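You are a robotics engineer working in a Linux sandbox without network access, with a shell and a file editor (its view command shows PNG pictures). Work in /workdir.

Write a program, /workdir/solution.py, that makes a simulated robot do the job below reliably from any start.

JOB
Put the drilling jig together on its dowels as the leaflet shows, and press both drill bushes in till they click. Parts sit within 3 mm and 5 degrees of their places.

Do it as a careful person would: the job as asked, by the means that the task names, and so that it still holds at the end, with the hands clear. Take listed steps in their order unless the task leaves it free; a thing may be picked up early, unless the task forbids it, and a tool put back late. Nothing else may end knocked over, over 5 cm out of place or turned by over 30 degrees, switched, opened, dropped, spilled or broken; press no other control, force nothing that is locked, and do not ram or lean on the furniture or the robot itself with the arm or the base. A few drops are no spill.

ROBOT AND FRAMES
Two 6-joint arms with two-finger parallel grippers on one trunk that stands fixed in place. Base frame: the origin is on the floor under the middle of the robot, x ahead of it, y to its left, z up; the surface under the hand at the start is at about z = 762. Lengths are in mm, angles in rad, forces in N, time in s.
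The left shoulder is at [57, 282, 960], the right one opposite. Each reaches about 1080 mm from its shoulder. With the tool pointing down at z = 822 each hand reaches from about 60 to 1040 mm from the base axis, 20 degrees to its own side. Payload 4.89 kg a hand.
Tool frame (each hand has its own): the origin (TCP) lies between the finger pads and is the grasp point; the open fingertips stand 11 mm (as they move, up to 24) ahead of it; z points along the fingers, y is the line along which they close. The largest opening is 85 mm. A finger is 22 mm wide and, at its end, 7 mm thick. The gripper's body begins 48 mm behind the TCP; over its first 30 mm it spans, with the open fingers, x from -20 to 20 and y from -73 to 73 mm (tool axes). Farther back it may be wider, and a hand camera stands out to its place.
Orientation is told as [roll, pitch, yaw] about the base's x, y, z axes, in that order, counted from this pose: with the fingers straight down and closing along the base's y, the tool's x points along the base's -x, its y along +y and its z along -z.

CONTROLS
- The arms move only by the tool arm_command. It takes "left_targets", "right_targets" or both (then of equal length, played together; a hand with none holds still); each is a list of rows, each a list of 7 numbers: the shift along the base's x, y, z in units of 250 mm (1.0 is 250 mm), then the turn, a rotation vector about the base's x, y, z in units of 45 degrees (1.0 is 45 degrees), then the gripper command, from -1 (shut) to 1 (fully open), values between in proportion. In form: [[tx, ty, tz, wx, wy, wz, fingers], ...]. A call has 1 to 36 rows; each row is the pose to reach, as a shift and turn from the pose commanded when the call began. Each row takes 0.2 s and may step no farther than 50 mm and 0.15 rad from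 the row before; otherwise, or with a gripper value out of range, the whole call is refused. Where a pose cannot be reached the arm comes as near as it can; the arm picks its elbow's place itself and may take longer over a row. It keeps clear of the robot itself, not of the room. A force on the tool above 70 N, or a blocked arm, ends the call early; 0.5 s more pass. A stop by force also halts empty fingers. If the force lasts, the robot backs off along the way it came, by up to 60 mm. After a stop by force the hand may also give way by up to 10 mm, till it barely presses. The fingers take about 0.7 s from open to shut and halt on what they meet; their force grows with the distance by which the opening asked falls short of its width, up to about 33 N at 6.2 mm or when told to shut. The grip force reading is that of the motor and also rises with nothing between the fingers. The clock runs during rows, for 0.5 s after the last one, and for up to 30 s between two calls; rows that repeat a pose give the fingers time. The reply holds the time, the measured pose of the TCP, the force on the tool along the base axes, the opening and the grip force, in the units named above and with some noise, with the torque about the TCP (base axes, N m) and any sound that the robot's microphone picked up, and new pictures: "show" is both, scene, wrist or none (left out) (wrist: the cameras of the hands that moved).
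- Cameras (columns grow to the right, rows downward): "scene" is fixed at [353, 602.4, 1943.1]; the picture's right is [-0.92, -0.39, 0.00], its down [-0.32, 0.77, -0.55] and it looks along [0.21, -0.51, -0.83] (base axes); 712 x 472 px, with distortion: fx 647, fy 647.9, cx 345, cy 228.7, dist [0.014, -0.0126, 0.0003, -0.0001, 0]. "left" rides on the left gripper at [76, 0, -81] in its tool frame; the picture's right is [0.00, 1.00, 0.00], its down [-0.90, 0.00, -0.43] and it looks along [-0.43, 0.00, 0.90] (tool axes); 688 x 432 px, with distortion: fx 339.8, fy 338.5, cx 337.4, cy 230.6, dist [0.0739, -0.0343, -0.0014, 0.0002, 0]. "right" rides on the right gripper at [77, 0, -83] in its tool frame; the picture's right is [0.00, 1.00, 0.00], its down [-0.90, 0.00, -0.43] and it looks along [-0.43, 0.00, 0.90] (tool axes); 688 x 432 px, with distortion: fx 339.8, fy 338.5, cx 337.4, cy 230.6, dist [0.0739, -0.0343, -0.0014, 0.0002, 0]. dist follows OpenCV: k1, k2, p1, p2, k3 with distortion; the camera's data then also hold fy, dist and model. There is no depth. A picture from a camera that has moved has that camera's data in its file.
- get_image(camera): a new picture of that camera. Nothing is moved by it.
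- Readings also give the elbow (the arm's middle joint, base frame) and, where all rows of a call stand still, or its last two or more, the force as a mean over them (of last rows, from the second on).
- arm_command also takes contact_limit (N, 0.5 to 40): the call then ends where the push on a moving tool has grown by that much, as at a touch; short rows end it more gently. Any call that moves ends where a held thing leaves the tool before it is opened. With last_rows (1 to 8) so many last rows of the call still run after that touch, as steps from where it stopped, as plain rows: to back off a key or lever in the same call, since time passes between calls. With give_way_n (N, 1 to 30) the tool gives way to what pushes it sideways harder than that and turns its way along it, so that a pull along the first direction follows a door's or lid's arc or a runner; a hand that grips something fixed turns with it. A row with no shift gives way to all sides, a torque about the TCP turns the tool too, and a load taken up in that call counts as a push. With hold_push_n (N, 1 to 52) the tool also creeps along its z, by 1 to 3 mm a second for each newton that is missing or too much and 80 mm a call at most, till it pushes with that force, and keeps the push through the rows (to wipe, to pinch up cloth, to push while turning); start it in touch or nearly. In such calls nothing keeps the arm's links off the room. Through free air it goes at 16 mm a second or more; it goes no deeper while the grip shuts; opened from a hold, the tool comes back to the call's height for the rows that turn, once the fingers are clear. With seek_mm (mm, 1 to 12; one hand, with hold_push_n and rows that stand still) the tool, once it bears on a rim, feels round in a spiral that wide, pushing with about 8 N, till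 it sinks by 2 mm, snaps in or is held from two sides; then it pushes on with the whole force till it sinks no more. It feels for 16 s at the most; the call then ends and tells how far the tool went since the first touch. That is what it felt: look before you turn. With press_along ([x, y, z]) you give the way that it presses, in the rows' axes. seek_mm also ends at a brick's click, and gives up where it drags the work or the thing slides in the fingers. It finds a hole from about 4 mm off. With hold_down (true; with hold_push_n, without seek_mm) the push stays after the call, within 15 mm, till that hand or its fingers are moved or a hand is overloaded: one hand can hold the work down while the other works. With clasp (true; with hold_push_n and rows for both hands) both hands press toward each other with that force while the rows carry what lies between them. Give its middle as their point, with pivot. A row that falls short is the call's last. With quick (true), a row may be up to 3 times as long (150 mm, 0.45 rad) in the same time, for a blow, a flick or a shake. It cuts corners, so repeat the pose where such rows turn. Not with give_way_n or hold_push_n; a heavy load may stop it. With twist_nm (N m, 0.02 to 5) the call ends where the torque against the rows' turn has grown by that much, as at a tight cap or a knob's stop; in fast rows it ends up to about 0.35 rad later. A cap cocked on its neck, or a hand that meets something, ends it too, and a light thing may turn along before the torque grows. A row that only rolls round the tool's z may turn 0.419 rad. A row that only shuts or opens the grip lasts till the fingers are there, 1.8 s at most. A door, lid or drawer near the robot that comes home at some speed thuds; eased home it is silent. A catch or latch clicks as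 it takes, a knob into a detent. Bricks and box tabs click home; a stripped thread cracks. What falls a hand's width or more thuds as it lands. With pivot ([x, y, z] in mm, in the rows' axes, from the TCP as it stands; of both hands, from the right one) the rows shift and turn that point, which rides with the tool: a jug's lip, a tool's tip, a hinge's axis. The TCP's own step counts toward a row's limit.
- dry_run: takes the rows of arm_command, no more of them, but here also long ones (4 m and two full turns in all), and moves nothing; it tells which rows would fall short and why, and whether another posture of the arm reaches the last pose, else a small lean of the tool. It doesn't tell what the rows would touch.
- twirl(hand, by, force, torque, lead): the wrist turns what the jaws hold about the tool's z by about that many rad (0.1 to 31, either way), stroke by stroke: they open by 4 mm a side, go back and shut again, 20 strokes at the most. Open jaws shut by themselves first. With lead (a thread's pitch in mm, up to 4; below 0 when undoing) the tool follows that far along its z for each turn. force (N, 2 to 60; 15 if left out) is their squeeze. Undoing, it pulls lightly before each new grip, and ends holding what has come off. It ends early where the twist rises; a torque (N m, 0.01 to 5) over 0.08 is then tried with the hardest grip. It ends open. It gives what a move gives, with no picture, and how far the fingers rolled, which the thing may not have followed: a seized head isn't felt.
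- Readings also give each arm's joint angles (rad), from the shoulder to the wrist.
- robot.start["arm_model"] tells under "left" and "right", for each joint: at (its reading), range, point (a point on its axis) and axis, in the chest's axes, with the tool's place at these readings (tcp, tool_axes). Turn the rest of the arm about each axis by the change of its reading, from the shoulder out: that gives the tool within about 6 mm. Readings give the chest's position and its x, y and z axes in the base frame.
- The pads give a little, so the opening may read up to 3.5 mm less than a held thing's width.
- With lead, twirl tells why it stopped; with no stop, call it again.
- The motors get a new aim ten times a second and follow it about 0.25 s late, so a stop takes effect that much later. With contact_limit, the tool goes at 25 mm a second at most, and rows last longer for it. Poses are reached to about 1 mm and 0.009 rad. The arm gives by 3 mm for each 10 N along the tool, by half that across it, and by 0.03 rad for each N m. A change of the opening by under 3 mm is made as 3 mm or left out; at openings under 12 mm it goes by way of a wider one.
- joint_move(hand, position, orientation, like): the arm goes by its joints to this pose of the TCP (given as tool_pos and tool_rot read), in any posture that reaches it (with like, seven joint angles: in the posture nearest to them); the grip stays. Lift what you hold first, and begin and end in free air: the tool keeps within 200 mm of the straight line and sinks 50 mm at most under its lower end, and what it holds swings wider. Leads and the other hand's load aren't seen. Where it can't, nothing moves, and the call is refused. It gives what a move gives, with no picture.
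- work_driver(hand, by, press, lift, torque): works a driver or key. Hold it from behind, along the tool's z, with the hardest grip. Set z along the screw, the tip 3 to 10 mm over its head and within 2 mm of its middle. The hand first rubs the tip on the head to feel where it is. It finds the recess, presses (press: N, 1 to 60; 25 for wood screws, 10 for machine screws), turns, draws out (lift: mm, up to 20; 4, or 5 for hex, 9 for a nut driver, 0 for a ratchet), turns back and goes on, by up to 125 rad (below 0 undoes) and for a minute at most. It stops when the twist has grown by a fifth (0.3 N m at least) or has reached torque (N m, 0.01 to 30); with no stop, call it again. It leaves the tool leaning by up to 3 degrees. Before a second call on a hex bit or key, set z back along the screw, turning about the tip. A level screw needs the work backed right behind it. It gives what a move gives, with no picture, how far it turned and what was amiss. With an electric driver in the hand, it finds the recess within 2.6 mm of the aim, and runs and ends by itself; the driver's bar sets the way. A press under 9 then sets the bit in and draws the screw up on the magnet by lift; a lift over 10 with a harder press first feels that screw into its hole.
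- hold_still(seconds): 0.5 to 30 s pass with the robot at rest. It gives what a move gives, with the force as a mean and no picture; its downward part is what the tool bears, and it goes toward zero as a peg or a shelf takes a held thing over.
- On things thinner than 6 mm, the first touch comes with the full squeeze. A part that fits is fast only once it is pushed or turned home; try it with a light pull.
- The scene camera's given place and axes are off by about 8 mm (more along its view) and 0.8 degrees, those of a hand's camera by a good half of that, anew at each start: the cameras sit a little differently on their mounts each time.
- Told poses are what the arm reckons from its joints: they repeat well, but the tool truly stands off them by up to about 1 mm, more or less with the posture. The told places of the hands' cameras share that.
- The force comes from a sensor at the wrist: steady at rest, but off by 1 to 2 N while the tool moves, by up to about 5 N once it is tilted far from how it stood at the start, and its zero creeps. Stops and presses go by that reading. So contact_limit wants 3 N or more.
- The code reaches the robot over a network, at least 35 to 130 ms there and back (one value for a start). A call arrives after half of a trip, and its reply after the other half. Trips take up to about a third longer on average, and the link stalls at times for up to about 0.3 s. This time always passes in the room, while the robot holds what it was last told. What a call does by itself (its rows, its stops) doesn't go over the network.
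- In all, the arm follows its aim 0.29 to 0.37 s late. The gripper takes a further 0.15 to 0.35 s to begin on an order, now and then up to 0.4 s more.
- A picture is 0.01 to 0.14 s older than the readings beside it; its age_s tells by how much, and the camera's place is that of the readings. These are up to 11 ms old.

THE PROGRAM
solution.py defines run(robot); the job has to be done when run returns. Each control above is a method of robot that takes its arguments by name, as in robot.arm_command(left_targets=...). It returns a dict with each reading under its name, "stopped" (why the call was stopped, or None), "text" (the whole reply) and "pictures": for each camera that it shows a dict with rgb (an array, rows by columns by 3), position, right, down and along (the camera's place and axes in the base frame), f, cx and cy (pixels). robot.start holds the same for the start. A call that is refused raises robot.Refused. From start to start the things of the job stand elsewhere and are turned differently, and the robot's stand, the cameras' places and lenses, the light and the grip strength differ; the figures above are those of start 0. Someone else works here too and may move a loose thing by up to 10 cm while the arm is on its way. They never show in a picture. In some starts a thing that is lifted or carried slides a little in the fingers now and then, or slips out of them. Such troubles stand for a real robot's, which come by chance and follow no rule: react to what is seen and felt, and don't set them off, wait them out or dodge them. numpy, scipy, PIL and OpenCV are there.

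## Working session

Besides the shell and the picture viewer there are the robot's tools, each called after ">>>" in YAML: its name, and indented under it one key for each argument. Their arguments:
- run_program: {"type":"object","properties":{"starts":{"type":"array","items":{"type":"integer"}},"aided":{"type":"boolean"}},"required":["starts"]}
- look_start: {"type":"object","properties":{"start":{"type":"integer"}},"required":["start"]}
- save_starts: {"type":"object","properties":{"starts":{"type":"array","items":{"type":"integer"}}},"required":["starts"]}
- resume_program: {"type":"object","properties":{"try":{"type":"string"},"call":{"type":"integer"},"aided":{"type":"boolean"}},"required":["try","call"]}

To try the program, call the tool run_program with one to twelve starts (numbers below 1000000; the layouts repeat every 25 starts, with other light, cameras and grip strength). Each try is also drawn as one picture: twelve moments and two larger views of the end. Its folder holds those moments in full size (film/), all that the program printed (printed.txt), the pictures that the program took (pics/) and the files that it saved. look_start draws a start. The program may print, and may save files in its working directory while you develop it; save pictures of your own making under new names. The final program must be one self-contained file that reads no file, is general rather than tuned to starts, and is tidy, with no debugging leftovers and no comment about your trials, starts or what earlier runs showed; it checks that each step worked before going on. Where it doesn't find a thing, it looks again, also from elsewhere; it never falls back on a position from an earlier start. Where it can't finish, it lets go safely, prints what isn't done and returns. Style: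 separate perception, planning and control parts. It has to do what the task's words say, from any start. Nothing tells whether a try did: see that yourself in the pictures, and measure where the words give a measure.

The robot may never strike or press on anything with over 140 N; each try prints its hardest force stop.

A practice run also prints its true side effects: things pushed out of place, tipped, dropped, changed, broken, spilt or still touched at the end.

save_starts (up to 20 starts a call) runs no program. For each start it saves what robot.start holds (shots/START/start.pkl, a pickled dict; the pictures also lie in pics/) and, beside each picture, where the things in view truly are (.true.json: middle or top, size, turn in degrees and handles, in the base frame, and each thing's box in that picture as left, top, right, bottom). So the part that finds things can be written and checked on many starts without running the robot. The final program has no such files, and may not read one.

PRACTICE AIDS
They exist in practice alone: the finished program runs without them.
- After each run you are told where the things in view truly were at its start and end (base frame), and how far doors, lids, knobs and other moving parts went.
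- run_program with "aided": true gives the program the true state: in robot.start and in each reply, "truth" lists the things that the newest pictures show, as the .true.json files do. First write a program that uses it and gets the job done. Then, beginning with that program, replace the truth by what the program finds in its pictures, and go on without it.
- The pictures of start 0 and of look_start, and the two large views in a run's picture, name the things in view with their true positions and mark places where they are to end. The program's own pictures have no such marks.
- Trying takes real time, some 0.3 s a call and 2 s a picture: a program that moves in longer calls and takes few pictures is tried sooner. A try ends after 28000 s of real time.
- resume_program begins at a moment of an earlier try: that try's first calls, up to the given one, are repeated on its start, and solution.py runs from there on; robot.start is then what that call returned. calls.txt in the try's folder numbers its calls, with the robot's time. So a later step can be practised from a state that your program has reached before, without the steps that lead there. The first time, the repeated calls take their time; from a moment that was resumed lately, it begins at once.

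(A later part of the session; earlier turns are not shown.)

```bash
cd /workdir && cat dev/p26_find.py dev/p30_kin.py dev/p32_room.py
```

```text
# ======================================================================================
# Perception: finding the parts
# ======================================================================================


@dataclass
class Sighting:
    place: np.ndarray
    merit: float  # 0 to 1: how well edges and colour bear it out


def colour_cast(views):
    """The colour that the green board has in a camera's pictures."""
    grid = np.array(list(itertools.product(range(-105, 180, 10), range(-300, 300, 10), [BOARD_LEVEL + 1])))
    colours = np.vstack([view.colours[view.index(view.project(grid[view.shows(grid, ON_BOARD)]))] for view in views])
    return np.median(colours[colours[:, 0] < np.median(colours[:, 0]) + 0.1], axis=0)


def likeness(view, kind, index):
    """How much the picture's pixels look like the kind, from 0 to 1."""
    return 1 / (1 + (((view.colours[index] - np.float32(kind.colour)) / np.float32(kind.variance)) ** 2).sum(-1) ** 2 / 4)


def colour_votes(view, kind, places):
    """For each pose, how many points inside the part have its colour, and how many are in view."""
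    in_camera = np.float32(inverse(view.place) @ places)
    index = view.index(view.pixels_of(carry_all(in_camera, np.float32(kind.core))))
    shown = view.open_view[index]
    return (likeness(view, kind, index) * shown).sum(1), shown.sum(1)


def edge_votes(view, kind, places, count=45):
    """For each pose, how many points on the part's edges lie on edges of the picture, and how many are in view."""
    in_camera = np.float32(inverse(view.place) @ places)
    axes, middle = in_camera[:, :3, :3].transpose(0, 2, 1), in_camera[:, None, :3, 3]
    rows = np.float32(kind.shape.edges[::len(kind.shape.edges) // count | 1])
    points, tangents = rows[:, :3] @ axes + middle, rows[:, 3:6] @ axes
    eyes = -(middle @ in_camera[:, :3, :3])[:, 0]
    facing = np.any([eyes @ n.T > (n * rows[:, :3]).sum(1) for n in (rows[:, 6:9], rows[:, 9:12])], axis=0)
    if kind.round:
        for block in kind.shape.blocks:
            heights = block.place[2, 3] + np.linspace(-0.8, 0.8, int(block.half[2] / 2.5))[:, None] * block.half[2]
            core = middle + heights * axes[:, 2:]
            aside = unit(np.cross(axes[:, 2:], core)) * block.half[0]
            points = np.concatenate([points, core + aside, core - aside], axis=1)
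        added = points.shape[1] - len(rows)
        tangents = np.concatenate([tangents, axes[:, 2:].repeat(added, 1)], axis=1)
        facing = np.concatenate([facing, np.ones((len(places), added), bool)], axis=1)
    way = tangents[..., :2] * points[..., 2:] - points[..., :2] * tangents[..., 2:]
    direction = np.rint(np.arctan2(way[..., 1], way[..., 0]) * 8 / np.pi).astype(np.intp) % 8
    index = view.index(view.pixels_of(points))
    shown = facing & view.open_view[index]
    return (view.edge_maps[(direction, *index)] * shown).sum(1), shown.sum(1)


def share(votes, views, kind, places, doubt):
    """The share of votes over all views; doubt is so many votes against, for poses that hardly show."""
    yes, count = np.zeros((2, len(places)))
    for view in views:
        near = view.within(view.project(places[:, :3, 3]), -20)
        if near.any():
            found = votes(view, kind, places[near])
            yes[near] += found[0]
            count[near] += found[1]
    return yes / (count + doubt)


def likely_spots(views, kind, terrain, known_edges, middle, reach):
    """Spots of a grid where the pictures have the kind's colour, and edges near by that no known thing explains."""
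    spacing = 2.5 if kind.round else 4.0
    low, high = np.maximum(middle[:2] - reach, SEARCHED[0]), np.minimum(middle[:2] + reach, SEARCHED[1])
    spots = np.stack(np.meshgrid(*(np.arange(a, b, spacing) for a, b in zip(low, high)), [0.0]), -1).reshape(-1, 3)
    spots[:, 2] = terrain.height(spots)
    spots = spots[np.min([block.distance(spots + 7 * Z) for block in ROUND_BOARD], axis=0) > 10]
    yes, count = np.zeros((2, len(spots)))
    for view in views:
        scale = view.focal[0] / (view.eye[2] - BOARD_LEVEL)

        def widened(image, radius):
            return cv2.dilate(image, np.ones((int(radius * scale) * 2 + 1,) * 2, np.uint8))

        explained = np.uint8(~view.open_view)
        explained[view.index(view.project(known_edges))] = 1
        strange = cv2.blur(view.edge_maps.max(0) * (1 - widened(explained, 4.5)), (7, 7))
        colour = likeness(view, kind, ...)
        index = view.index(view.project(spots + 7 * Z))
        yes += view.open_view[index] * (widened(strange, 6 if kind.round else 20)[index] > 0.25) * widened(colour, 2.5)[index]
        count += view.open_view[index]
    return spots[yes > np.maximum(0.6 * count, 0.5)]


def resting_places(kind, terrain, spots):
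    """The poses in which the kind can rest with its middle over the spots: flat, or leaning on what is next to it."""
    angles, radii = np.linspace(0, 2 * np.pi, 24, endpoint=False), np.arange(1.0, kind.radius, 2)
    ways = np.column_stack([np.cos(angles), np.sin(angles), 0 * angles])
    rises = terrain.height(spots[:, None, None] + radii[:, None, None] * ways) - spots[:, 2:, None]
    nearest = (rises > 3).any(2).argmax(1)
    rises = rises[np.arange(len(spots)), nearest]
    away = -unit((rises > 3) @ ways)[:, None]
    step = np.where(rises > 3, rises, np.inf).min(1)[:, None]
    apart = np.where(np.isfinite(step), radii[nearest, None], np.inf)
    places = []
    for rest in kind.rests:
        standing = kind.round and abs(rest[2, 2]) > 0.99
        span = np.pi if kind.reversible else 2 * np.pi
        yaws = [0] if standing else np.linspace(0, span, int(span * max(kind.radius, 16) / 5), endpoint=False)
        axes = np.array([turn(Z * yaw) @ rest for yaw in yaws])
        lift = -(kind.skin @ rest[2]).min()
        extent = (np.abs(away[:, 0] @ axes) @ np.abs(kind.skin).max(0)).T
        leaning = (apart < extent - 3) & (kind is not BUSH)
        angle = foot = np.zeros(leaning.shape)
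        for _ in range(5):
            foot = (np.where(leaning, apart, 0) - lift * np.sin(angle)) / np.cos(angle)
            angle = np.where(leaning, np.arcsin(np.clip(step / np.maximum(foot + extent, 1), 0, 0.85)), 0)
        tipped = Rotation.from_rotvec((np.cross(Z, away) * angle[..., None]).reshape(-1, 3)).as_matrix()
        found = np.tile(np.eye(4), (*angle.shape, 1, 1))
        found[..., :3, :3] = tipped.reshape(*angle.shape, 3, 3) @ axes
        found[..., :3, 3] = spots[:, None]
        found[..., 2, 3] += np.where(leaning, step, 0) - foot * np.sin(angle) + lift * np.cos(angle)
        places.append(found[(angle < 1) & (foot > -4)])
    return np.concatenate(places)


def sighting(views, kind, place, others, spread=3.0):
    """Refines a pose in which the part is thought to rest, and tells how well the pictures bear it out."""
    views = [view for view in views if view.shows(carry(place, kind.core), others).mean() > 0.25]
    if not views:
        return Sighting(place, 0.0)
    yaw = spread / max(kind.radius, 20)
    fit = fit_shape(views, kind.shape, Belief(place, (spread, spread, 0.5, 0.01, 0.01, yaw)), others=others)
    if len(views) > 1:
        free = fit_shape(views, kind.shape, Belief(place, (spread, spread, 3, 0.15, 0.15, yaw)), others=others)
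        fit = free if free.support > fit.support + 0.02 else fit
    inside = carry(fit.place, kind.core)
    votes = np.concatenate([likeness(view, kind, view.index(view.project(inside[view.shows(inside, others)])))
                            for view in views])
    return Sighting(fit.place, fit.support * fit.count / (fit.count + 10) * min(1, votes.sum() / (len(votes) + 1) / 0.7))


def promising_places(views, bench, part, middle, reach):
    """A few distinct poses of the part, within reach of a point, that the pictures roughly agree with."""
    kind, terrain = part.kind, bench.terrain(part)
    spots = likely_spots(views, kind, terrain, bench.edge_points(part), middle, reach)
    if not len(spots):
        return []
    places = resting_places(kind, terrain, spots)
    colour = np.minimum(share(colour_votes, views, kind, places, 2), 0.7) / 0.7
    best = np.flatnonzero(colour > 0.6 * colour.max(initial=0))
    score = colour[best] * share(functools.partial(edge_votes, count=14), views, kind, places[best], 8)
    best = best[np.argsort(-score)[:8000]]
    places, score = places[best], colour[best] * share(edge_votes, views, kind, places[best], 25)
    chosen = []
    while len(chosen) < 9 and score.max(initial=0) > 0.08:
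        chosen.append(places[score.argmax()])
        apart = np.linalg.norm(places[:, :3, 3] - chosen[-1][:3, 3], axis=1)
        alike = (places[:, :3, 2] @ chosen[-1][:3, 2] > 0.7) if kind is BUSH else True
        score[(apart < max(kind.radius / 3, 9)) & alike] = 0
        score[apart < kind.radius] *= 0.85
    return chosen


def find_seated(views, bench, part):
    """Sightings of the part in the racks and in the jig, the best first."""
    others = bench.blocks(part)
    return sorted((sighting(views, part.kind, seat, others, 1.0) for seat in bench.free_seats(part.kind)),
                  key=lambda seen: -seen.merit)


def find_resting(views, bench, part, middle, reach):
    """Sightings of the part as it lies on or leans against things within reach of a point, the best first."""
    others = bench.blocks(part)
    return sorted((sighting(views, part.kind, place, others) for place in promising_places(views, bench, part, middle, reach)),
                  key=lambda seen: -seen.merit)


def fit_held(views, kind, held):
    """Where a part is in the tool's frame. It may have slid and turned between the pads since it was held so."""
    views = [view.in_tool_frame() for view in views]
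    stayed = fit_shape(views, kind.shape, Belief(held, (0.8, 0.15, 0.8, 0.003, 0.015, 0.003)))
    if stayed.support > 0.72:
        return stayed
    slides = np.array(list(itertools.product(np.arange(-10, 11, 1.25), [0], np.arange(-12, 21, 1.25))))
    pivot = pose(Z * (tip_ahead(views[0].gap) - 8))
    turned = [pivot @ pose(rotation=turn(Y * angle)) @ inverse(pivot) @ held for angle in np.linspace(-0.45, 0.45, 19)]
    places = np.concatenate([shifted(np.repeat([a], len(slides), 0), slides) for a in turned])
    cores = carry_all(places, kind.core)
    score = share(edge_votes, views, kind, places, 6) - np.linalg.norm(cores - carry(held, kind.core), axis=2).mean(1) / 400
    fits = []
    for _ in range(6):
        best = score.argmax()
        fits.append(fit_shape(views, kind.shape, Belief(places[best], (2, 0.15, 2, 0.003, 0.04, 0.003)), (4, 2.5, 2)))
        score[np.linalg.norm(cores - cores[best], axis=2).max(1) < 3] = 0
    slid = max(fits, key=lambda fit: fit.support * (fit.count > 0.6 * stayed.count))
    return slid if slid.support > stayed.support + 0.1 else stayed


def squared_in_fingers(kind, held, closing):
    """A part's pose in the tool's frame once the pads have centred it and turned the given axis of it along their line."""
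    axis = held[:3, :3] @ closing
    if kind.round:
        axis = unit(Y - held[:3, 2] * held[1, 2])
    axes = turn(np.cross(axis, Y) * np.sign(axis[1])) @ held[:3, :3]
    return pose(held[:3, 3] * (1, 0, 1), axes)
# ======================================================================================
# Planning: the arms' reach, the room to move in, and ways through it
# ======================================================================================


class Kinematics:
    """One arm's joints and links. The right arm is reckoned as it is, the left as its mirror image."""

    def __init__(self, start, side):
        model = start["arm_model"][side]
        points, axes = np.array(model["point"]), np.array(model["axis"])
        self.mirror = np.array([1.0, 1.0 if side == "right" else -1.0, 1.0])
        self.root = points[0] + start["chest position"]
        across = axes[1]

        def length(a, b):
            return np.linalg.norm(np.cross(b - a, across))

        self.upper, self.fore = length(points[1], points[3]), length(points[3], points[4])
        self.aside = abs((points[5] - points[0]) @ across)
        self.wrist = abs((points[6] - points[5]) @ axes[5])
        self.hand = abs((model["tcp"] - points[5]) @ axes[6])
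        self.origin = np.eye(4)  # the work frame's pose, as this arm reckons it

    @property
    def shoulder(self):
        return carry(inverse(self.origin), self.root)

    def parked(self, other=False):
        """The pose in which this hand, or the other one, waits out of the way."""
        place = self.root + np.array([390, -50, 110]) * self.mirror
        return inverse(self.origin) @ pose(place * (1, -1 if other else 1, 1), DOWN)

    def joints(self, tools):
        """The elbow-up joint angles for tool poses (n, 4, 4); NaN where out of reach."""
        tools = self.origin @ np.reshape(tools, (-1, 4, 4))
        x_axis, z_axis = tools[:, :3, 0] * self.mirror, tools[:, :3, 2] * self.mirror
        wrist = (tools[:, :3, 3] - self.root) * self.mirror - self.hand * z_axis
        with np.errstate(invalid="ignore"):
            pan = np.arctan2(wrist[:, 1], wrist[:, 0]) - np.arcsin(self.aside / np.hypot(*wrist[:, :2].T))
            ahead = np.column_stack([np.cos(pan), np.sin(pan), 0 * pan])
            across = np.cross(Z, ahead)
            swing = np.arccos(np.clip((z_axis * across).sum(1), -1, 1))
            pitch = np.arctan2(-(z_axis * ahead).sum(1), -z_axis[:, 2])
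            link = ahead * np.cos(pitch)[:, None] - Z * np.sin(pitch)[:, None]
            roll = np.arctan2((np.cross(-link, x_axis) * z_axis).sum(1), -(link * x_axis).sum(1))
            end = wrist - self.wrist * link
            out, up = (end * ahead).sum(1), end[:, 2]
            elbow = np.arccos((out**2 + up**2 - self.upper**2 - self.fore**2) / (2 * self.upper * self.fore))
        lift = np.arctan2(out, up) - np.arctan2(self.fore * np.sin(elbow), self.upper + self.fore * np.cos(elbow))
        return np.column_stack([pan, lift, elbow, lift + elbow - pitch, swing, roll])

    def chain(self, joints):
        """The tool poses and the points (n, 4, 3) of elbow, forearm's end and the two wrist joints."""
        pan, lift, elbow, bend, swing, roll = (q[:, None] for q in np.reshape(joints, (-1, 6)).T)
        ahead = X * np.cos(pan) + Y * np.sin(pan)
        across = np.cross(Z, ahead)
        pitch = lift + elbow - bend
        link = ahead * np.cos(pitch) - Z * np.sin(pitch)
        z_axis = across * np.cos(swing) - (ahead * np.sin(pitch) + Z * np.cos(pitch)) * np.sin(swing)
        x_axis = -link * np.cos(roll) - np.cross(z_axis, link) * np.sin(roll)
        knee = self.upper * (ahead * np.sin(lift) + Z * np.cos(lift))
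        end = knee + self.fore * (ahead * np.sin(lift + elbow) + Z * np.cos(lift + elbow))
        first = end + self.aside * across
        second = first + self.wrist * link
        points = np.stack([knee, end, first, second], axis=1) * self.mirror + self.root
        x_axis, z_axis = x_axis * self.mirror, z_axis * self.mirror
        tools = np.tile(np.eye(4), (len(points), 1, 1))
        tools[:, :3] = np.stack([x_axis, np.cross(z_axis, x_axis), z_axis, points[:, 3] + self.hand * z_axis], axis=2)
        back = inverse(self.origin)
        return back @ tools, carry(back, points)

    @staticmethod
    def slack(joints):
        """How far the joints are from a stop or a stretched or folded posture; below 0 where they can't go."""
        pan, lift, elbow, bend, swing, roll = np.moveaxis(joints, -1, 0)
        pitch = lift + elbow - bend
        room = [elbow - 0.22, 2.55 - elbow, rad(168) - np.abs(roll), rad(62) - np.abs(swing - np.pi / 2),
                pitch + rad(95), rad(62) - pitch, lift + 0.6, rad(100) - np.abs(pan)]
        return np.nan_to_num(np.min(room, axis=0), nan=-1.0)


class Terrain:
    """The heights of the things on the bench. Whatever is above them may rise freely."""

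    LOW, CELLS, CELL = np.array([-640.0, -760.0]), np.array([880, 1216]), 1.25

    def __init__(self, blocks):
        heights = np.full(self.CELLS, BENCH_LEVEL, np.float32)
        for block in blocks:
            reach = np.abs(block.place[:2, :3]) @ block.half
            first, last = self.cells(block.place[:2, 3] - reach), self.cells(block.place[:2, 3] + reach) + 1
            xs, ys = (self.LOW[i] + np.arange(first[i], last[i]) * self.CELL for i in (0, 1))
            patch = heights[first[0]:last[0], first[1]:last[1]]
            if not block.round and np.abs(block.place[:3, :3].diagonal()).min() > 0.99995:
                np.maximum(patch, block.place[2, 3] + block.half[2], out=patch)
            else:
                sky = np.stack(np.broadcast_arrays(xs[:, None], ys, 1000.0), -1)
                np.maximum(patch, 1000 - block.entry(sky, -Z), out=patch)
        self.maps = {0: heights}

    def cells(self, places):
        return np.clip((places - self.LOW) / self.CELL + 0.5, 0, self.CELLS - 1).astype(int)

    def height(self, points, margin=0.0):
        """The greatest height within the margin round each point."""
        count = int(round(margin / self.CELL))
        if count not in self.maps:
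            form = cv2.MORPH_ELLIPSE if 1 < count < 10 else cv2.MORPH_RECT
            self.maps[count] = cv2.dilate(self.maps[0], cv2.getStructuringElement(form, (2 * count + 1,) * 2))
        cells = self.cells(points[..., :2])
        return self.maps[count][cells[..., 0], cells[..., 1]]

    def room(self, places, points, margin):
        """For each pose, how high the points that it carries stay above the things."""
        where = carry_all(places, points)
        return (where[..., 2] - self.height(where, margin)).min(1)


@functools.cache
def hand_points(gap):
    """Points all over the fingers' ends, and all over the rest of the hand."""
    fingers = finger_blocks(gap)
    ends = np.vstack([block.skin(4.5) for block in fingers[:2]] + [block.skin(8) for block in fingers[2:4]])
    ends = ends[ends[:, 2] > tip_ahead(gap) - 33]
    corner = (np.abs(ends[:, 0]) > 10) & (ends[:, 2] > tip_ahead(gap) - 1)
    ends[corner, 0] *= 9.5 / 11
    ends[corner, 2] -= 1.5
    rest = [block.skin(15) for block in fingers[4:]] + [block.skin(20) for block in HAND_BODY]
    return ends, np.vstack(rest)


def hand_fits(terrain, tools, gap, spare=0.0):
    """Where the hand keeps clear of the things, with that much to spare."""
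    ends, rest = hand_points(round(gap))
    fits = terrain.room(tools, ends, 1.2 + spare) > 0.8 + spare / 3
    fits[fits] = terrain.room(tools[fits], rest, 6 + spare) > 3 + spare
    return fits


def arm_fits(terrain, kinematics, joints):
    """Where the joints are usable and the arm's links keep clear of the things and of the other arm."""
    fits = kinematics.slack(joints) > 0
    links = kinematics.chain(joints[fits])[1]
    points = np.concatenate([links[:, :-1] * share + links[:, 1:] * (1 - share) for share in (0, 0.33, 0.67)], axis=1)
    apart = np.linalg.norm((points - kinematics.parked(other=True)[:3, 3])[..., :2], axis=-1)
    fits[fits] = ((points[..., 2] - terrain.height(points, 60) > 65) & (apart > 260)).all(1)
    return fits


FLOOR_OF_WAYS = 14.0  # above a part that lies on the board, wherever it may have been moved


def straight_leg(a, b):
    step = offset(a, b)
    count = int(max(np.linalg.norm(step[:3]) / 12, np.linalg.norm(step[3:]) / 0.06)) + 2
    return np.array([blend(a, b, share) for share in np.linspace(0, 1, count)])


def plan_way(terrain, kinematics, start, end, gap, load=None):
    """Legs of tool poses from start to end that keep clear of the things; None if there are none.

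    The hand draws back and up as far as needed, swings over by its joints and comes down again.
    load holds points of the carried thing, in the tool's frame.
    """
    load = Z[None] * tip_ahead(gap) if load is None else load

    def free(tools, spare):
        joints = kinematics.joints(tools)
        return (arm_fits(terrain, kinematics, joints).all() and np.abs(np.diff(joints, axis=0)).max() < 0.6
                and hand_fits(terrain, tools, gap, spare).all()
                and terrain.room(tools, load, 2 + spare).min() > spare * (1 + np.ptp(load) / 250)
                and (spare == 0 or carry_all(tools, load)[..., 2].min() > FLOOR_OF_WAYS))

    def exits(tool):
        home = unit((kinematics.shoulder - tool[:3, 3]) * (1, 1, 0))
        ways = [Z * up + back * length for back in (-X, home) for length, up in
                ((0, 0), (0, 30), (0, 60), (25, 60), (50, 20), (60, 110), (110, 40), (130, 150), (220, 80), (220, 260))]
        legs = [straight_leg(tool, shifted(tool, way)) for way in np.unique(ways, axis=0)]
        return [leg for leg in legs if free(leg[-1:].repeat(2, 0), 12) and free(leg[min(2, len(leg) - 1):].repeat(2, 0), 0)]

    def length(legs):
        return sum(np.linalg.norm(leg[-1, :3, 3] - leg[0, :3, 3]) for leg in legs)

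    def swing(a, b):
        first, last = kinematics.joints([a, b])
        count = int(max(np.abs(last - first).max() / 0.08, np.linalg.norm(a[:3, 3] - b[:3, 3]) / 15)) + 2
        return kinematics.chain(np.linspace(first, last, count))[0]

    if kinematics.slack(kinematics.joints([start, end])).min() > 0:
        direct = swing(start, end)
        if free(direct, 12):
            return [direct]
    for out, back in sorted(itertools.product(exits(start), exits(end)), key=length)[:60]:
        over = swing(out[-1], back[-1])
        if free(over, 12):
            return [leg for leg in (out, over, back[::-1]) if leg is over or length([leg]) > 1]
    return None


def plan_view(terrain, kinematics, mount, target, distance, yaw=0.0, lean=0.0):
    """A tool pose, near to the wished yaw and lean, from which the camera looks at the target; None if there's none."""
    outward = unit((target - kinematics.shoulder) * (1, 1, 0))
    sight = carry(mount, unit(np.array([0, -0.1, 1])) * distance)
    changes = sorted(itertools.product(range(0, 50, 8), (0, 15, -15, 35, -35, 60, -60)), key=lambda c: c[0] + abs(c[1]) / 2)
    axes = [turn(np.cross(outward, Z) * rad(tilt)) @ tool_axes(yaw + rad(twist), lean) for tilt, twist in changes]
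    tools = np.array([pose(target - a @ sight, a) for a in axes])
    joints = kinematics.joints(tools)
    fits = arm_fits(terrain, kinematics, joints) & hand_fits(terrain, tools, OPEN, 20) & (kinematics.slack(joints) > 0.1)
    return tools[fits.argmax()] if fits.any() else None
```

```bash
cd /workdir && cat dev/p34_hold.py; cat tmp/lib.py; cat tmp/brief.py
```

```text
# ======================================================================================
# Planning: how to hold a part, and where to set it down if one grasp won't do
# ======================================================================================

LEEWAY = 9.0      # how much wider than a part the fingers open
STAND_OFF = 50.0  # how far back from a grasp the hand takes its last look
STOP_COST = 2.0   # of setting a part down and taking it up anew, in the terms of all costs below


@dataclass
class Grasps:
    """Ways to hold a part: the tool's poses in its frame, the gaps of the fingers, and what speaks against each."""

    tools: np.ndarray
    widths: np.ndarray
    costs: np.ndarray


def grasp_cost(kind, tool, width):
    """Grows as the pads' patch of contact gets small or far from the part's middle; infinite if the part is in the way."""
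    body, back, tip = kind.shape.blocks[0], inverse(tool), tip_ahead(width)
    half = np.array([3, 3, body.half[2]]) if kind.round else body.half
    middle = carry(back, body.place[:3, 3])
    patch = np.stack(np.broadcast_arrays(np.arange(-10.5, 11)[:, None], middle[1], tip - 0.5 - np.arange(24)), -1)
    patch = patch[(np.abs(carry(inverse(body.place) @ tool, patch)) < half).all(-1)]
    area = len(patch) * (3 if kind.round else 1)
    skin = carry(back, kind.skin)
    if (area < 110 or (skin[np.abs(skin[:, 0]) < 24, 2] < tip - 52).any()
            or min(block.distance(skin).min() for block in HAND_BODY) < 8):
        return np.inf
    return 70 / min(area, 380) + (np.linalg.norm(patch.mean(0) - middle) / 32) ** 2


@functools.cache
def grasps_of(kind):
    """The grasps of a kind, less those that its symmetries give."""
    body, found = kind.shape.blocks[0], []
    for axis in [1] if kind.round else np.flatnonzero(body.half < 32):
        closing, width = np.eye(3)[axis], 2 * body.half[axis]
        short, long = sorted(set(range(3)) - {axis}, key=lambda i: body.half[i] * (1, 0, 9)[i] if kind.round else body.half[i])
        anchors = np.array([0, 0.3, -0.3, 0.6, -0.6]) * max(body.half[long], 12)
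        for angle, anchor, depth in itertools.product(range(0, 180 if kind.reversible else 360, 15), anchors, range(-5, 14, 2)):
            approach = turn(closing * rad(angle)) @ np.eye(3)[short]
            middle = body.place[:3, 3] + anchor * np.eye(3)[long] + (depth - tip_ahead(width)) * approach
            tool = pose(middle, frame(approach, np.cross(closing, approach)))
            found.append((tool, width, grasp_cost(kind, tool, width)))
    return Grasps(*map(np.array, zip(*(grasp for grasp in found if grasp[2] < 8))))


def backed(tools, distance):
    return tools @ pose(-Z * distance)


def room_costs(terrain, tools, width, opening):
    """Infinite where the hand can't come in, close and open; above 0 where that is tight."""
    fits = np.ones(len(tools), bool)
    for gap, distance in ((width, 0), (opening, 0), (opening, 20), (opening, STAND_OFF)):
        fits[fits] = hand_fits(terrain, backed(tools[fits], distance), gap)
    costs = np.where(fits, 0.0, np.inf)
    costs[fits] += 0.1 * ~hand_fits(terrain, tools[fits], width, 1.5) + 0.3 * ~hand_fits(terrain, tools[fits], opening, 3)
    return costs


def reach_costs(terrain, kinematics, tools, rise):
    """Infinite where the arm can't get to the pose, back from it and up; above 0 near its limits."""
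    joints = kinematics.joints(tools)
    fits, slack = arm_fits(terrain, kinematics, joints), kinematics.slack(joints)
    for away in (backed(tools, STAND_OFF), shifted(tools, Z * rise)):
        slack[fits] = np.minimum(slack[fits], kinematics.slack(kinematics.joints(away[fits])))
    return np.where(fits & (slack > 0.03), 0.04 / np.maximum(slack, 0.03) + 0.02 * joints[:, 5] ** 2, np.inf)


@dataclass
class Holds:
    """For each arm and grasp, the best way to hold a part at one place."""

    costs: np.ndarray   # arms x grasps
    tools: np.ndarray   # the tool's poses
    places: np.ndarray  # the part's poses, turned by the symmetry that goes with the grasp

    def best(self, further):
        """The indices of arm and grasp for which these costs and further ones are least, and their sum."""
        total = self.costs + further
        return np.unravel_index(total.argmin(), total.shape), total.min()


def holds_at(terrain, reaches, kind, grasps, place, easy_lean=rad(60), rise=40.0, skew=0.0):
    """How the arms can hold a part at a place. With a skew, the fingers come in tipped and turn the part as they close."""
    places = place @ kind.symmetries
    tips = np.array([pose(Z * tip_ahead(width)) for width in grasps.widths])
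    tools = places[:, None] @ (grasps.tools @ tips @ pose(rotation=turn(X * skew)) @ np.linalg.inv(tips))
    lean = np.arccos(np.clip(-tools[..., 2, 2], -1, 1))
    tip = np.arcsin(np.clip(np.abs(tools[..., 2, 1]), 0, 1))
    usable = (lean < rad(66)) & (tip < (rad(12) if kind.round else rad(40)))
    costs = np.full((len(reaches), *lean.shape), np.inf)
    for k, kinematics in enumerate(reaches):
        costs[k, usable] = reach_costs(terrain, kinematics, tools[usable], rise)
    for width in np.unique(grasps.widths):
        some = np.isfinite(costs).any(0) & (grasps.widths == width)
        costs[:, some] += room_costs(terrain, tools[some], width, opening_for(width, skew))
    costs += (lean / easy_lean) ** 2 + tip**2 + 10 * abs(skew)
    best = costs.argmin(1)
    return Holds(costs.min(1), tools[best, np.arange(len(tips))], places[best])


def opening_for(width, skew=0.0):
    return min(width + LEEWAY + 30 * abs(skew), OPEN)


def resting_stops(terrain, kind):
    """Poses on free spots of the board and the bench in which a part can be set down, each with its cost."""
    spots = np.array(list(itertools.product(range(-240, 160, 20), range(-280, 300, 20), [0.0])))
    spots[:, 2] = terrain.height(spots)
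    room = sum(terrain.height(spots, margin) < spots[:, 2] + 1 for margin in (25, 40, 55, 70, 90, 115))
    room = room + 0.5 * (terrain.height(spots, 150) < 0) - np.abs(np.abs(spots[:, 1]) - 140) / 1000
    inside = ON_BOARD[0].distance(spots * (0.9, 1, 0) + (BOARD_LEVEL - 6) * Z) < -5.9
    stops = []
    for level, side in itertools.product((BOARD_LEVEL, BENCH_LEVEL), (1, -1)):
        some = (np.abs(spots[:, 2] - level) < 1) & (spots[:, 1] * side >= 0) & (inside | (level == BENCH_LEVEL))
        spot = spots[np.argmax(np.where(some, room, -1))]
        for rest in kind.rests[:3]:
            heights = kind.skin @ rest[2]
            crowded = terrain.height(spot, np.ptp(heights)) > 0
            cost = STOP_COST + 0.2 * (level == BENCH_LEVEL) + np.ptp(heights) / 120 * (1 + crowded)
            standing = kind.round and abs(rest[2, 2]) > 0.99
            for yaw in [0] if standing else range(0, 180 if kind.reversible else 360, 30):
                place = pose(spot - Z * heights.min(), turn(Z * rad(yaw)) @ rest)
                under = carry(place, kind.skin)
                if terrain.height(under).min() > spot[2] - 1 and terrain.height(under, 15).max() < spot[2] + 1:
                    stops.append((place, cost))
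    return stops


@dataclass
class Move:
    """One hand's hold on a part, to take it up or to put it down."""

    hand: int
    tool: np.ndarray
    place: np.ndarray
    width: float
    cost: float
    skew: float = 0.0
    home: bool = False  # whether the place is the part's place in the jig


class Route:
    """Plans a loose part's way into the jig, with stops on the bench where it has to change hands or grasps."""

    def __init__(self, bench, reaches, part, step):
        self.reaches, self.part, self.goal = reaches, part, bench.goal(step)
        self.terrain, self.grasps = bench.terrain(part), grasps_of(part.kind)
        self.direct = self.at_goal(reaches, self.grasps).costs

    def holds(self, reaches, grasps, place, **options):
        return holds_at(self.terrain, reaches, self.part.kind, grasps, place, **options)

    def at_goal(self, reaches, grasps, short=0.0):
        return self.holds(reaches, grasps, shifted(self.goal, Z * short), easy_lean=rad(24), rise=self.part.kind.depth + 25)

    def stops(self):
        """The possible stops, each with the cost of the way on from it, and the costs of going on by each grasp."""
        stops = resting_stops(self.terrain, self.part.kind)
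        holds = [self.holds(self.reaches, self.grasps, place).costs for place, _ in stops]
        onward, rest = self.direct, []
        for _ in range(3):
            rest = [cost + (hold + self.grasps.costs + onward).min() for (_, cost), hold in zip(stops, holds)]
            onward = np.min([self.direct] + [hold + cost for hold, cost in zip(holds, rest)], axis=0)
        return [(place, cost) for (place, _), cost in zip(stops, rest) if cost < np.inf], onward

    def taking(self, by_stops):
        """The best move to take the part up; its cost is that of the whole way."""
        moves = []
        for skew in (0, 0.2, -0.2, 0.4, -0.4) if by_stops and not self.part.kind.round else (0,):
            holds = self.holds(self.reaches, self.grasps, self.part.place, skew=skew)
            best, cost = holds.best(self.grasps.costs + (self.stops[1] if by_stops else self.direct))
            moves.append(Move(best[0], holds.tools[best], holds.places[best], self.grasps.widths[best[1]], cost, skew))
        return min(moves, key=lambda move: move.cost)

    def putting(self, hand, held, width, patience=0.0):
        """The best move for a hand that holds the part as given: into the jig, or onto a stop."""
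        reach, grasp = self.reaches[hand:hand + 1], Grasps(inverse(held)[None], np.array([width]), np.zeros(1))

        def move(holds, cost, home=False):
            return Move(hand, holds.tools[0, 0], holds.places[0, 0], width, holds.costs[0, 0] + cost, home=home)

        moves = [move(self.at_goal(reach, grasp, short), short / 10, home=True) for short in (0, 2, 4)]
        if min(move.cost for move in moves) > STOP_COST + self.direct.min() + patience:
            moves += [move(self.holds(reach, grasp, place), cost + patience) for place, cost in self.stops[0]]
        return min(moves, key=lambda move: move.cost)


def plan_step(bench, reaches, parts, step):
    """The route and the first move of whichever of the parts is best put in at a step."""
    routes = [Route(bench, reaches, part, step) for part in parts]
    plans = [(route, route.taking(by_stops=False)) for route in routes]
    if min(move.cost for _, move in plans) > 2 * STOP_COST + 0.5:
        plans = [(route, route.taking(by_stops=True)) for route in routes[:2]] + plans[2:]
    return min(plans, key=lambda plan: plan[1].cost)


def plan_press(terrain, kinematics, point, near):
    """A tool pose, as upright as can be and near to the given one, in which the shut fingertips touch a point."""
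    tips = hand_points(0)[0]
    outward = unit((point - kinematics.shoulder) * (1, 1, 0))
    tools = []
    for tilt, yaw in itertools.product((0, 6, 12, 18, 25, 32), range(0, 360, 15)):
        axes = turn(np.cross(outward, Z) * rad(tilt)) @ tool_axes(rad(yaw))
        heights = tips @ axes[2]
        tools.append(pose(point - axes @ tips[heights < heights.min() + 0.6].mean(0), axes))
    tools = np.array(tools)
    turns = np.linalg.norm(turn_of(tools[:, :3, :3] @ near[:3, :3].T), axis=1)
    costs = reach_costs(terrain, kinematics, tools, 30) + (np.arccos(np.clip(-tools[:, 2, 2], -1, 1)) / 0.3) ** 2 + 0.3 * turns
    costs[~hand_fits(terrain, shifted(tools, 3 * Z), SHUT)] = np.inf
    return tools[costs.argmin()] if costs.min() < np.inf else None
import glob,pickle,sys,time
for _f in sorted(glob.glob('/workdir/dev/p[0-8]*.py')): exec(compile(open(_f).read(),_f,'exec'))
np.set_printoptions(precision=3,suppress=True,linewidth=170)
def draw(view,items,k=2,crop=None,gamma=.75):
    im=(255*np.clip(view.rgb[:,:,::-1]/255.,0,1)**gamma).astype(np.uint8)
    im=cv2.resize(im,None,fx=k,fy=k,interpolation=cv2.INTER_CUBIC)
    for it in items:
        sh,pl=it[:2]; col=it[2] if len(it)>2 else (0,255,0)
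        P=carry(pl,sh.seen_from(carry(inverse(pl),view.eye))[0]) if hasattr(sh,'edges') else carry(pl,sh)
        for u in view.project(P): cv2.circle(im,tuple(((u+.5)*k).astype(int)),1 if k>2 or col[2] else 0,col,-1)
    if crop is not None:
        c=(view.project(np.array(crop[0],float))*k).astype(int); r=crop[1]*k
        im=cv2.copyMakeBorder(im,2000,2000,2000,2000,0); c+=2000
        im=im[c[1]-r:c[1]+r,c[0]-r:c[0]+r]
    return np.ascontiguousarray(im[::-1,::-1])
def grid(ims,n,path='/workdir/tmp/a.png'):
    ims=list(ims)
    while len(ims)%n: ims.append(ims[0]*0)
    cv2.imwrite(path,np.vstack([np.hstack(ims[i:i+n]) for i in range(0,len(ims),n)]))
def old_views(run,file,calrun):
    out=[]
    for s in pickle.load(open(f'/workdir/runs/{run}/{file}','rb')):
        if isinstance(s,tuple):
            pic=s[0]; side='right' if len(out)<11 else 'left'; gap=85.2
        else: pic,side,gap=s['pic'],s['side'],s['gap']
        m,G,b,M=pickle.load(open(f'/workdir/tmp/mount_{calrun}_{side}.pkl','rb'))
        v=View(pic,inverse(G)@m,told_place(pic)@inverse(M)@G,gap); v.base=b; out.append(v)
    return out
def ortho(v,z,xr,yr,k=4,step=10):
    xs=np.arange(xr[1],xr[0],-1/k); ys=np.arange(yr[1],yr[0],-1/k)
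    P=np.stack(np.broadcast_arrays(xs[:,None],ys[None],z),-1)
    im=sample(v.rgb,v.project(carry(v.base,P)))
    im=np.ascontiguousarray((255*(im[:,:,::-1]/255.)**.75).astype(np.uint8))
    for x in range(-400,400,step):
        for y in range(-500,500,step):
            cv2.circle(im,(int((yr[1]-y)*k),int((xr[1]-x)*k)),2 if x%50==0 and y%50==0 else 1,(255,0,0) if x%50==0 and y%50==0 else (0,0,0),-1)
    return im
def load_views(run):
    out=[]
    for s in pickle.load(open(f'/workdir/runs/{run}/views.pkl','rb')):
        v=View.__new__(View); v.__dict__.update(s); v.rgb=s['rgb'].astype(np.float32)/(256 if s['rgb'].dtype==np.uint16 else 1); v.size=np.array(v.rgb.shape[1::-1]); v.eye=v.place[:3,3]
        v.fingers=[] if v.gap is None else [b.moved(v.tool) for b in finger_blocks(v.gap)]; out.append(v)
    return out
import json
def start_of(s): return pickle.load(open(f'/workdir/shots/{s%25}/start.pkl','rb'))
def truth_of(s):
    seen={}
    for c in ('scene','left','right'):
        for x in json.load(open(f'/workdir/shots/{s%25}/pics/000_{c}.true.json'))['things']: seen[(x['name'],tuple(x['centre']))]=x
    dw=np.array([x['centre'] for x in seen.values() if 'dowel' in x['name']])
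    return np.array([dw[:,0].max(),dw[:,1].max()-280,798]),list(seen.values())
KINDS={k.name:k for k in (PAD,DOWEL,FENCE,GUIDE,STOP,BRIDGE,BUSH)}; KINDS['long dowel']=DOWEL
def true_pose(x,o):
    k=KINDS[x['name']]; c=np.array(x['centre'])-o; yaw=rad(x['yaw']); t=x['tilt']
    if k is BRIDGE: yaw+=np.pi/2
    R=turn(Z*yaw)
    if k.round: R=R@turn(Y*rad(t))
    elif t==90: R=R@ON_SIDE
    elif t:
        n=unit((c-np.clip(c,(-115,-310,-99),(185,310,99))))
        R=turn(np.cross(Z,n)*rad(t))@R
    return k,pose(c,R)
def true_parts(s):
    o,L=truth_of(s); return [true_pose(x,o)+(x['tilt'],) for x in L if x['name'] in KINDS]
DS=[50,51,53,54,55,57,60,63,65,69,72,73]
def survey_views(s):
    V=load_views(f'007_start{s}')
    for k in (0,8):
        for v in V[k:k+8]: v.cast=(0,0)
        c=colour_cast(V[k:k+4])
        for v in V[k:k+8]: v.cast=c; v.__dict__.pop('colours',None)
    return V
def pose_err(k,a,b):
    if k.round:
        d=a[:3,2]@b[:3,2]; ang=np.degrees(np.arccos(np.clip(abs(d) if k.reversible else d,-1,1)))
    else: ang=min(np.degrees(np.linalg.norm(offset(a@S,b)[3:])) for S in k.symmetries)
    return np.linalg.norm(a[:3,3]-b[:3,3]),ang
def items_of(v):
    out=[]
    for a,p in v.items:
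        out.append((KINDS[a].shape if isinstance(a,str) else Shape([Block(*b) for b in a[0]],a[1]),p))
    return out
def tagged(run,tag): return [v for v in load_views(run) if v.tag==tag]
def plot(series,w=1200,h=170,step=.5):
    im=np.full((h,w,3),255,np.uint8); S=np.array(series); lo,hi=S.min()-.1,S.max()+.1
    Y_=lambda v:int((hi-v)/(hi-lo)*(h-1))
    for g in np.arange(np.ceil(lo/step)*step,hi,step): cv2.line(im,(0,Y_(g)),(w,Y_(g)),(215,215,215) if abs(g)>1e-6 else (90,90,90),1)
    for s,c in zip(S,((200,0,0),(0,0,220),(0,150,0))):
        p=np.array([(int(i*(w-1)/(len(s)-1)),Y_(v)) for i,v in enumerate(s)]); cv2.polylines(im,[p],False,c,1,cv2.LINE_AA)
        for q in p: cv2.circle(im,tuple(q),2,c,-1)
    im[-2:]=0; return im
import sys,re,glob
# brief.py RUN : one line a start
for d in sorted(glob.glob(f'/workdir/runs/{sys.argv[1]}_start*'),key=lambda d:int(d.split('start')[-1])):
    L=open(d+'/log.txt').read().splitlines(); out=[]; s=int(d.split('start')[-1])
    for l in L:
        w=l.split()
        if not w: continue
        if w[0]=='STEP': cur=w[1]; out.append(f'|{cur}' if w[3]=='0' else '+')
        elif w[0]=='SEEK': out.append(f'S{float(w[2]):.0f}')
        elif w[0]=='more': out.append(f'm{float(w[2]):.0f}')
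        elif w[0]=='press' and w[1]!='8' and not(w[1]=='28' and int(cur)>11): out.append(f'p{w[1]}:{float(w[3]):.0f}')
        elif w[0]=='set': out.append('stop')
        elif w[0]=='TROUBLE': out.append('<'+' '.join(w[1:])[:60]+'>')
        elif w[0] in('END','GAVE'): out.append(l[:9])
        elif 'Error' in l or 'Trouble:' in l or 'Refused' in l: out.append('!!'+l[:150])
        elif w[0]=='held':
            v=[float(x) for x in re.search(r'\[(.*?)\]',l).group(1).split()]
            if max(map(abs,v))>2.5: out.append('slid'+str(v).replace(' ',''))
    print(s,f'(L{s%25})',re.sub(r'(\|\d+ )+(?=\|)','',' '.join(out)))
```

```bash
cd /workdir && awk '/STEP 2 try 0/,/STEP 5 try 0/' runs/011_start15/log.txt | cut -c1-200 | head -75
```

```text
STEP 2 try 0 t 153
  take dowel left lean 0 skew 0 cost 0.3 merit 0.56 [-0.0 -0.0 -0.0 -0.1 -0.0 -0.0] at [ -0.0 196.0   6.0] TRUE[-0.1  0.2  0.4] T0
   gap 9.9 F [ 0.6 -0.2  0.9] off [-0.4 -0.2  0.1 -0.1  0.1  0.1]
   held sup 0.75 n 58 [0.2 0.0 0.2 0.1] TRUE[-1.5 -0.0  1.1] T0  home True lean 0
   jig sup 0.88 n 398 [ 0.3  0.3 -0.0  0.0  0.0  0.0]
   aligned [ 0.4  0.0 18.6 -0.0  0.1  0.0] entry [0.0 0.0]
   down h -0.7 [0.2 0.1] F [0.2 0.2 4.9]  TRUE[-0.5 -0.0  0.0] T0
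   press 8 h 0.3 [ 0.2 -0.2] F [ 1.0 -0.2  1.4] LIM TRUE[-0.5 -0.0  0.0] T0
   jig sup 0.92 n 286 [-0.3 -0.1  0.2  0.0  0.0 -0.0]
   check 0.80 n 66 [-0.2  0.1 -0.0 -0.4 -1.1  0.0] TRUE[-0.5 -0.0  0.0] T0
STEP 3 try 0 t 198
  take dowel left lean 0 skew 0 cost 0.3 merit 0.42 [-0.0  0.1 -0.0 -0.3 -0.0 -0.0] at [ -0.0 238.0   6.0] TRUE[-0.2  0.1  0.2] T0
   gap 9.9 F [ 0.4 -0.2  0.9] off [ 0.1 -0.3  0.3 -0.1  0.1 -0.0]
   held sup 0.70 n 58 [ 0.3 -0.0  0.6 -0.7] TRUE[-0.5  0.2  0.6] T0  home True lean 0
   jig sup 0.90 n 529 [ 0.3  0.0  0.0 -0.0  0.0 -0.0]
   aligned [ 0.1  0.2 18.1  0.1 -0.2 -0.0] entry [0.0 0.0]
   down h -1.1 [ 0.5 -0.1] F [-0.0  0.2  3.7]  TRUE[0.5 0.0 0.0] T1
   press 8 h 0.3 [0.4 0.1] F [ 0.7 -0.4  1.6] LIM TRUE[0.5 0.0 0.0] T0
   jig sup 0.86 n 378 [-0.2 -0.2 -0.0  0.0  0.0  0.0]
   check 0.78 n 66 [-0.2  0.1 -0.0 -0.4 -0.8 -0.0] TRUE[-0.5 -0.0  0.0] T0
STEP 4 try 0 t 241
  take dowel left lean 1 skew 0 cost 0.3 merit 0.58 [0.5 0.5 0.1 0.1 0.0 0.0] at [  0.0 280.0   5.0] TRUE[-0.6 -0.2  0.5] T0
   gap 9.9 F [ 0.6 -0.3  0.6] off [ 0.5  0.3 -0.2 -0.1 -0.1  0.0]
   held sup 0.70 n 58 [0.5 0.0 0.1 0.4] TRUE[-0.5 -0.0  0.6] T1  home True lean 0
   jig sup 0.85 n 563 [ 0.2  0.2 -0.0 -0.0  0.0  0.0]
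   aligned [ 0.4  0.1 18.2 -0.3  0.2  0.1] entry [0.0 0.0]
   down h 12.1 [0.6 0.2] F [ 1.5 -0.7 -0.9] LIM TRUE[ 0.5  0.0 13.0] T1
   more h 8.2 [ 0.9 -0.2] F [ 1.6 -1.1  0.1] LIM TRUE[0.5 0.0 9.0] T2
   press 8 h 9.7 [0.2 0.0] F [ 0.6 -0.8  1.2] LIM TRUE[0.5 0.0 9.0] T2
   press 28 h 9.2 [ 1.3 -0.5] F [ 1.7 -0.5  2.6] LIM TRUE[ 1.5 -1.0  8.0] T5
   press 36 h 8.5 [ 0.9 -1.5] F [ 0.0 -1.3  3.9] LIM TRUE[ 1.5 -1.0  8.0] T6
   press 40 h 8.1 [ 0.9 -1.8] F [-0.4 -1.9  3.9] LIM TRUE[ 2.5 -2.0  8.0] T7
   press 52 h 7.1 [ 0.8 -0.9] F [-11.2   2.5  51.1]  TRUE[ 2.5 -2.0  7.0] T7
TROUBLE the dowel doesn't go home
STEP 4 try 1 t 305
  stock long fence 0.87 [157.0  80.0  -9.0]
  stock short guide 0.91 [ 90.0 299.0  -9.0]
  stock end stop 0.68 [-96.0 136.0  -9.0]
  stock dowel 0.67 [ 34.0 123.0  21.0]
   press 8 h 7.3 [0.8 0.2] F [ 0.8 -0.5  1.2] LIM TRUE[ 2.5 -2.0  7.0] T5
   press 28 h 7.3 [ 0.4 -0.4] F [ 1.6 -1.9  3.2] LIM TRUE[ 2.5 -2.0  7.0] T6
   press 36 h 6.9 [ 0.6 -0.4] F [-0.9 -0.2  4.6] LIM TRUE[ 2.5 -2.0  7.0] T6
   press 40 h 6.8 [0.3 0.3] F [-1.4  0.2  5.2] LIM TRUE[ 2.5 -2.0  6.0] T6
   press 52 h 4.7 [-0.6 -0.1] F [-12.0   4.3  52.0]  TRUE[ 2.5 -2.0  6.0] T6
TROUBLE the dowel doesn't go home
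STEP 4 try 2 t 346
  stock long fence 0.87 [157.0  80.0  -9.0]
  stock dowel 0.42 [ 35.0 122.0  19.0]
   press 8 h 6.1 [0.2 0.1] F [ 0.0 -0.2  1.5] LIM TRUE[ 1.5 -2.0  6.0] T5
   press 28 h 6.1 [0.4 0.2] F [-1.0 -0.8  4.4] LIM TRUE[ 1.5 -2.0  6.0] T5
   press 36 h 5.9 [0.2 0.0] F [-0.1 -0.4  4.1] LIM TRUE[ 1.5 -2.0  5.0] T5
   press 40 h 5.8 [-0.1 -0.3] F [-1.1 -0.3  5.4] LIM TRUE[ 1.5 -2.0  5.0] T5
   press 52 h 4.3 [-0.3  0.1] F [-13.1   4.7  51.9]  TRUE[ 1.5 -2.0  5.0] T5
TROUBLE the dowel doesn't go home
STEP 4 try 3 t 388
  stock long fence 0.86 [157.0  80.0  -9.0]
  stock dowel 0.69 [ 34.0 122.0  19.0]
   press 8 h 4.7 [-0.0  0.4] F [ 0.1 -0.9  2.1] LIM TRUE[ 1.5 -1.0  4.0] T5
   press 28 h 4.7 [0.1 0.3] F [-0.9 -0.8  4.9] LIM TRUE[ 1.5 -1.0  4.0] T5
   press 36 h 4.6 [-0.3  0.2] F [ 0.4 -0.2  5.4] LIM TRUE[ 1.5 -1.0  4.0] T5
   press 40 h 4.4 [0.3 0.3] F [-1.2 -0.9  4.2] LIM TRUE[ 1.5 -1.0  4.0] T5
   press 52 h 2.9 [0.2 0.4] F [-13.0   4.0  51.2]  TRUE[ 1.5 -1.0  3.0] T5
TROUBLE the dowel doesn't go home
STEP 4 try 4 t 432
  stock long fence 0.85 [158.0  80.0  -9.0]
  stock short guide 0.91 [ 91.0 299.0  -9.0]
  stock end stop 0.66 [-96.0 136.0  -9.0]
  stock dowel 0.42 [ 35.0 122.0  17.0]
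   press 8 h 3.6 [0.0 0.2] F [0.5 0.0 2.0] LIM TRUE[ 1.5 -1.0  3.0] T4
   press 28 h 3.7 [-0.1  0.4] F [-0.8  0.1  4.1] LIM TRUE[ 1.5 -1.0  3.0] T4
   press 36 h 3.3 [0.0 0.4] F [ 0.8 -0.2  3.8] LIM TRUE[ 1.5 -1.0  3.0] T4
   press 40 h 2.6 [-0.2 -0.2] F [-9.5  3.6 37.1]  TRUE[ 1.5 -1.0  3.0] T4
   press 52 h 1.9 [0.0 0.0] F [-13.0   4.7  53.2]  TRUE[ 1.5 -1.0  2.0] T4
TROUBLE the dowel doesn't go home
STEP 4 try 5 t 474
```

```bash
cd /workdir && awk '/STEP 4 try 0/,/STEP 4 try 3/' runs/011_start4/log.txt | cut -c1-220 | head -60; ls runs/011_start4 runs/011_start4/film
```

```text
STEP 4 try 0 t 250
  take dowel left lean 0 skew 0 cost 0.3 merit 0.61 [ 0.1  0.0 -0.0 -0.3 -0.0 -0.0] at [ -0.0 280.0   6.0] TRUE[-0.0  0.2  0.2] T0
   gap 10.1 F [-0.9 -0.3 -0.4] off [-0.0  0.3 -0.1 -0.1 -0.0  0.2]
   held sup 0.74 n 60 [ 0.0 -0.0  0.4 -0.9] TRUE[ 0.3 -0.0  0.0] T0  home True lean 0
   jig sup 0.85 n 568 [ 0.1  0.1 -0.2 -0.0  0.0  0.0]
   aligned [ 0.0 -0.1 18.2  0.2  0.3  0.1] entry [0.0 0.0]
   down h 13.1 [ 0.2 -0.2] F [-0.1 -0.4 -0.4] LIM TRUE[ 0.5 -0.0 13.0] T1
   more h 8.9 [ 0.6 -0.4] F [-0.6  0.1  1.7] LIM TRUE[ 0.5 -0.0  9.0] T1
   press 8 h 10.0 [-0.4  0.0] F [ 0.2 -0.8  0.5] LIM TRUE[ 0.5 -0.0  9.0] T2
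   press 28 h 9.7 [ 1.9 -0.4] F [ 0.2 -0.5  2.6] LIM TRUE[ 2.5 -1.0  9.0] T5
   press 36 h 9.1 [ 0.9 -1.2] F [-1.2 -1.4  2.8] LIM TRUE[ 2.5 -1.0  9.0] T6
   press 40 h 8.9 [ 0.7 -1.8] F [-0.1 -1.3  3.1] LIM TRUE[ 2.5 -2.0  8.0] T7
   press 52 h 7.8 [ 0.8 -0.7] F [-12.1   2.8  53.9]  TRUE[ 2.5 -2.0  8.0] T8
TROUBLE the dowel doesn't go home
STEP 4 try 1 t 316
  stock short guide 0.9 [163.0 249.0  -9.0]
  stock drill bush 0.7 [ 86.0 -88.0 -13.0]
  stock dowel 0.35 [ 34.0 124.0  19.0]
  spot dowel 0.63 [ 35.0 122.0  26.0] [ 0.1 -0.1  1.0]
  take dowel left lean 6 skew 0 cost 0.3 merit 0.55 [-0.6  0.0 -0.1  0.1 -0.0 -0.2] at [ 35.0 122.0  26.0] TRUE[-0.8 -0.1 -4.2] T6
   gap 10.1 F [-0.0  1.1  0.0] off [ 0.2 -0.3 -0.3 -0.2 -0.1  0.0]
   held sup 0.77 n 34 [-7.2 -0.1 -2.8 23.0] TRUE[ -6.2   1.8 -13.4] T3  home True lean 0
   held sup 0.72 n 58 [  4.7  -0.0   7.1 -19.0] TRUE[132.0   8.4 -15.6] T9 TOUCHED home False lean 23
   held sup 0.69 n 36 [-0.7 -0.0 -9.7 20.0] TRUE[  2.7  -2.5 -20.9] T5 TOUCHED home True lean 4
   held sup 0.98 n 18 [-0.9 -0.0 -0.5 -0.3] TRUE[128.8   8.6 -25.8] T8 TOUCHED home False lean 24
TROUBLE the dowel can't be brought to its place
STEP 4 try 2 t 378
  stock dowel 0.27 [-98.0  60.0  44.0]
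  spot dowel 0.53 [-74.0 212.0   5.0] [-0.0 -0.0  1.0]
  take dowel left lean 0 skew 0 cost 0.3 merit 0.01 [ 0.0 -0.0  0.0  0.0  0.0 -0.0] at [-56.0 279.0   6.0] TRUE[  85.2 -154.9   22.0] T9
TROUBLE the dowel isn't where it was
STEP 4 try 3 t 405
runs/011_start4:
calls.txt
film
film.png
log.txt
pics
printed.txt
solution.py
views.pkl

runs/011_start4/film:
00_0s.png
01_24s.png
02_54s.png
03_92s.png
04_116s.png
05_145s.png
06_198s.png
07_259s.png
08_322s.png
09_404s.png
10_531s.png
11_626s.png
```

```bash
cd /workdir && awk '{ if (NR>128 && NR<175) print }' runs/011_start15/calls.txt | cut -c1-200; head -3 runs/011_start15/calls.txt | cut -c1-200; ls dev; ls runs | sed 's/_start.*//' | uniq | tr '\n' ' '
```

```text
129 198.6 s get_image
130 209.2 s arm_command
131 210.1 s arm_command
132 210.1 s get_image
133 211.3 s arm_command
134 213.6 s arm_command
135 215.1 s arm_command
136 216.8 s arm_command
137 219.8 s arm_command
138 220.7 s arm_command
139 220.8 s get_image
140 222.5 s arm_command
141 223.3 s arm_command
142 223.4 s get_image
143 224.8 s arm_command
144 225.9 s arm_command
145 228.8 s arm_command
146 229.7 s arm_command
147 231.2 s arm_command
148 232.5 s arm_command
149 234.1 s arm_command
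150 235.9 s arm_command
151 237.7 s arm_command
152 238.8 s arm_command
153 240.3 s arm_command
154 241.2 s arm_command
155 241.3 s get_image
156 249.9 s arm_command
157 250.8 s arm_command
158 250.8 s get_image
159 251.9 s arm_command
160 254.3 s arm_command
161 255.8 s arm_command
162 257.4 s arm_command
163 259.7 s arm_command
164 260.6 s arm_command
165 260.6 s get_image
166 262.3 s arm_command
167 263.2 s arm_command
168 263.3 s get_image
169 264.7 s arm_command
170 265.8 s arm_command
171 267.8 s arm_command
172 270.4 s arm_command
173 271.3 s arm_command
174 272.6 s arm_command
1 2.6 s arm_command
2 5.1 s arm_command
3 6.2 s arm_command
base.py
e1.py
e2.py
e3.py
e4.py
e5.py
e6.py
p00_head.py
p10_shapes.py
p12_kit.py
p14_parts.py
p16_bench.py
p20_view.py
p22_calib.py
p24_board.py
p26_find.py
p30_kin.py
p32_room.py
p34_hold.py
p40_arm.py
p50_skills.py
p60_job.py
xlib.py
003 004 005 006 007 008 009 010 011 
```

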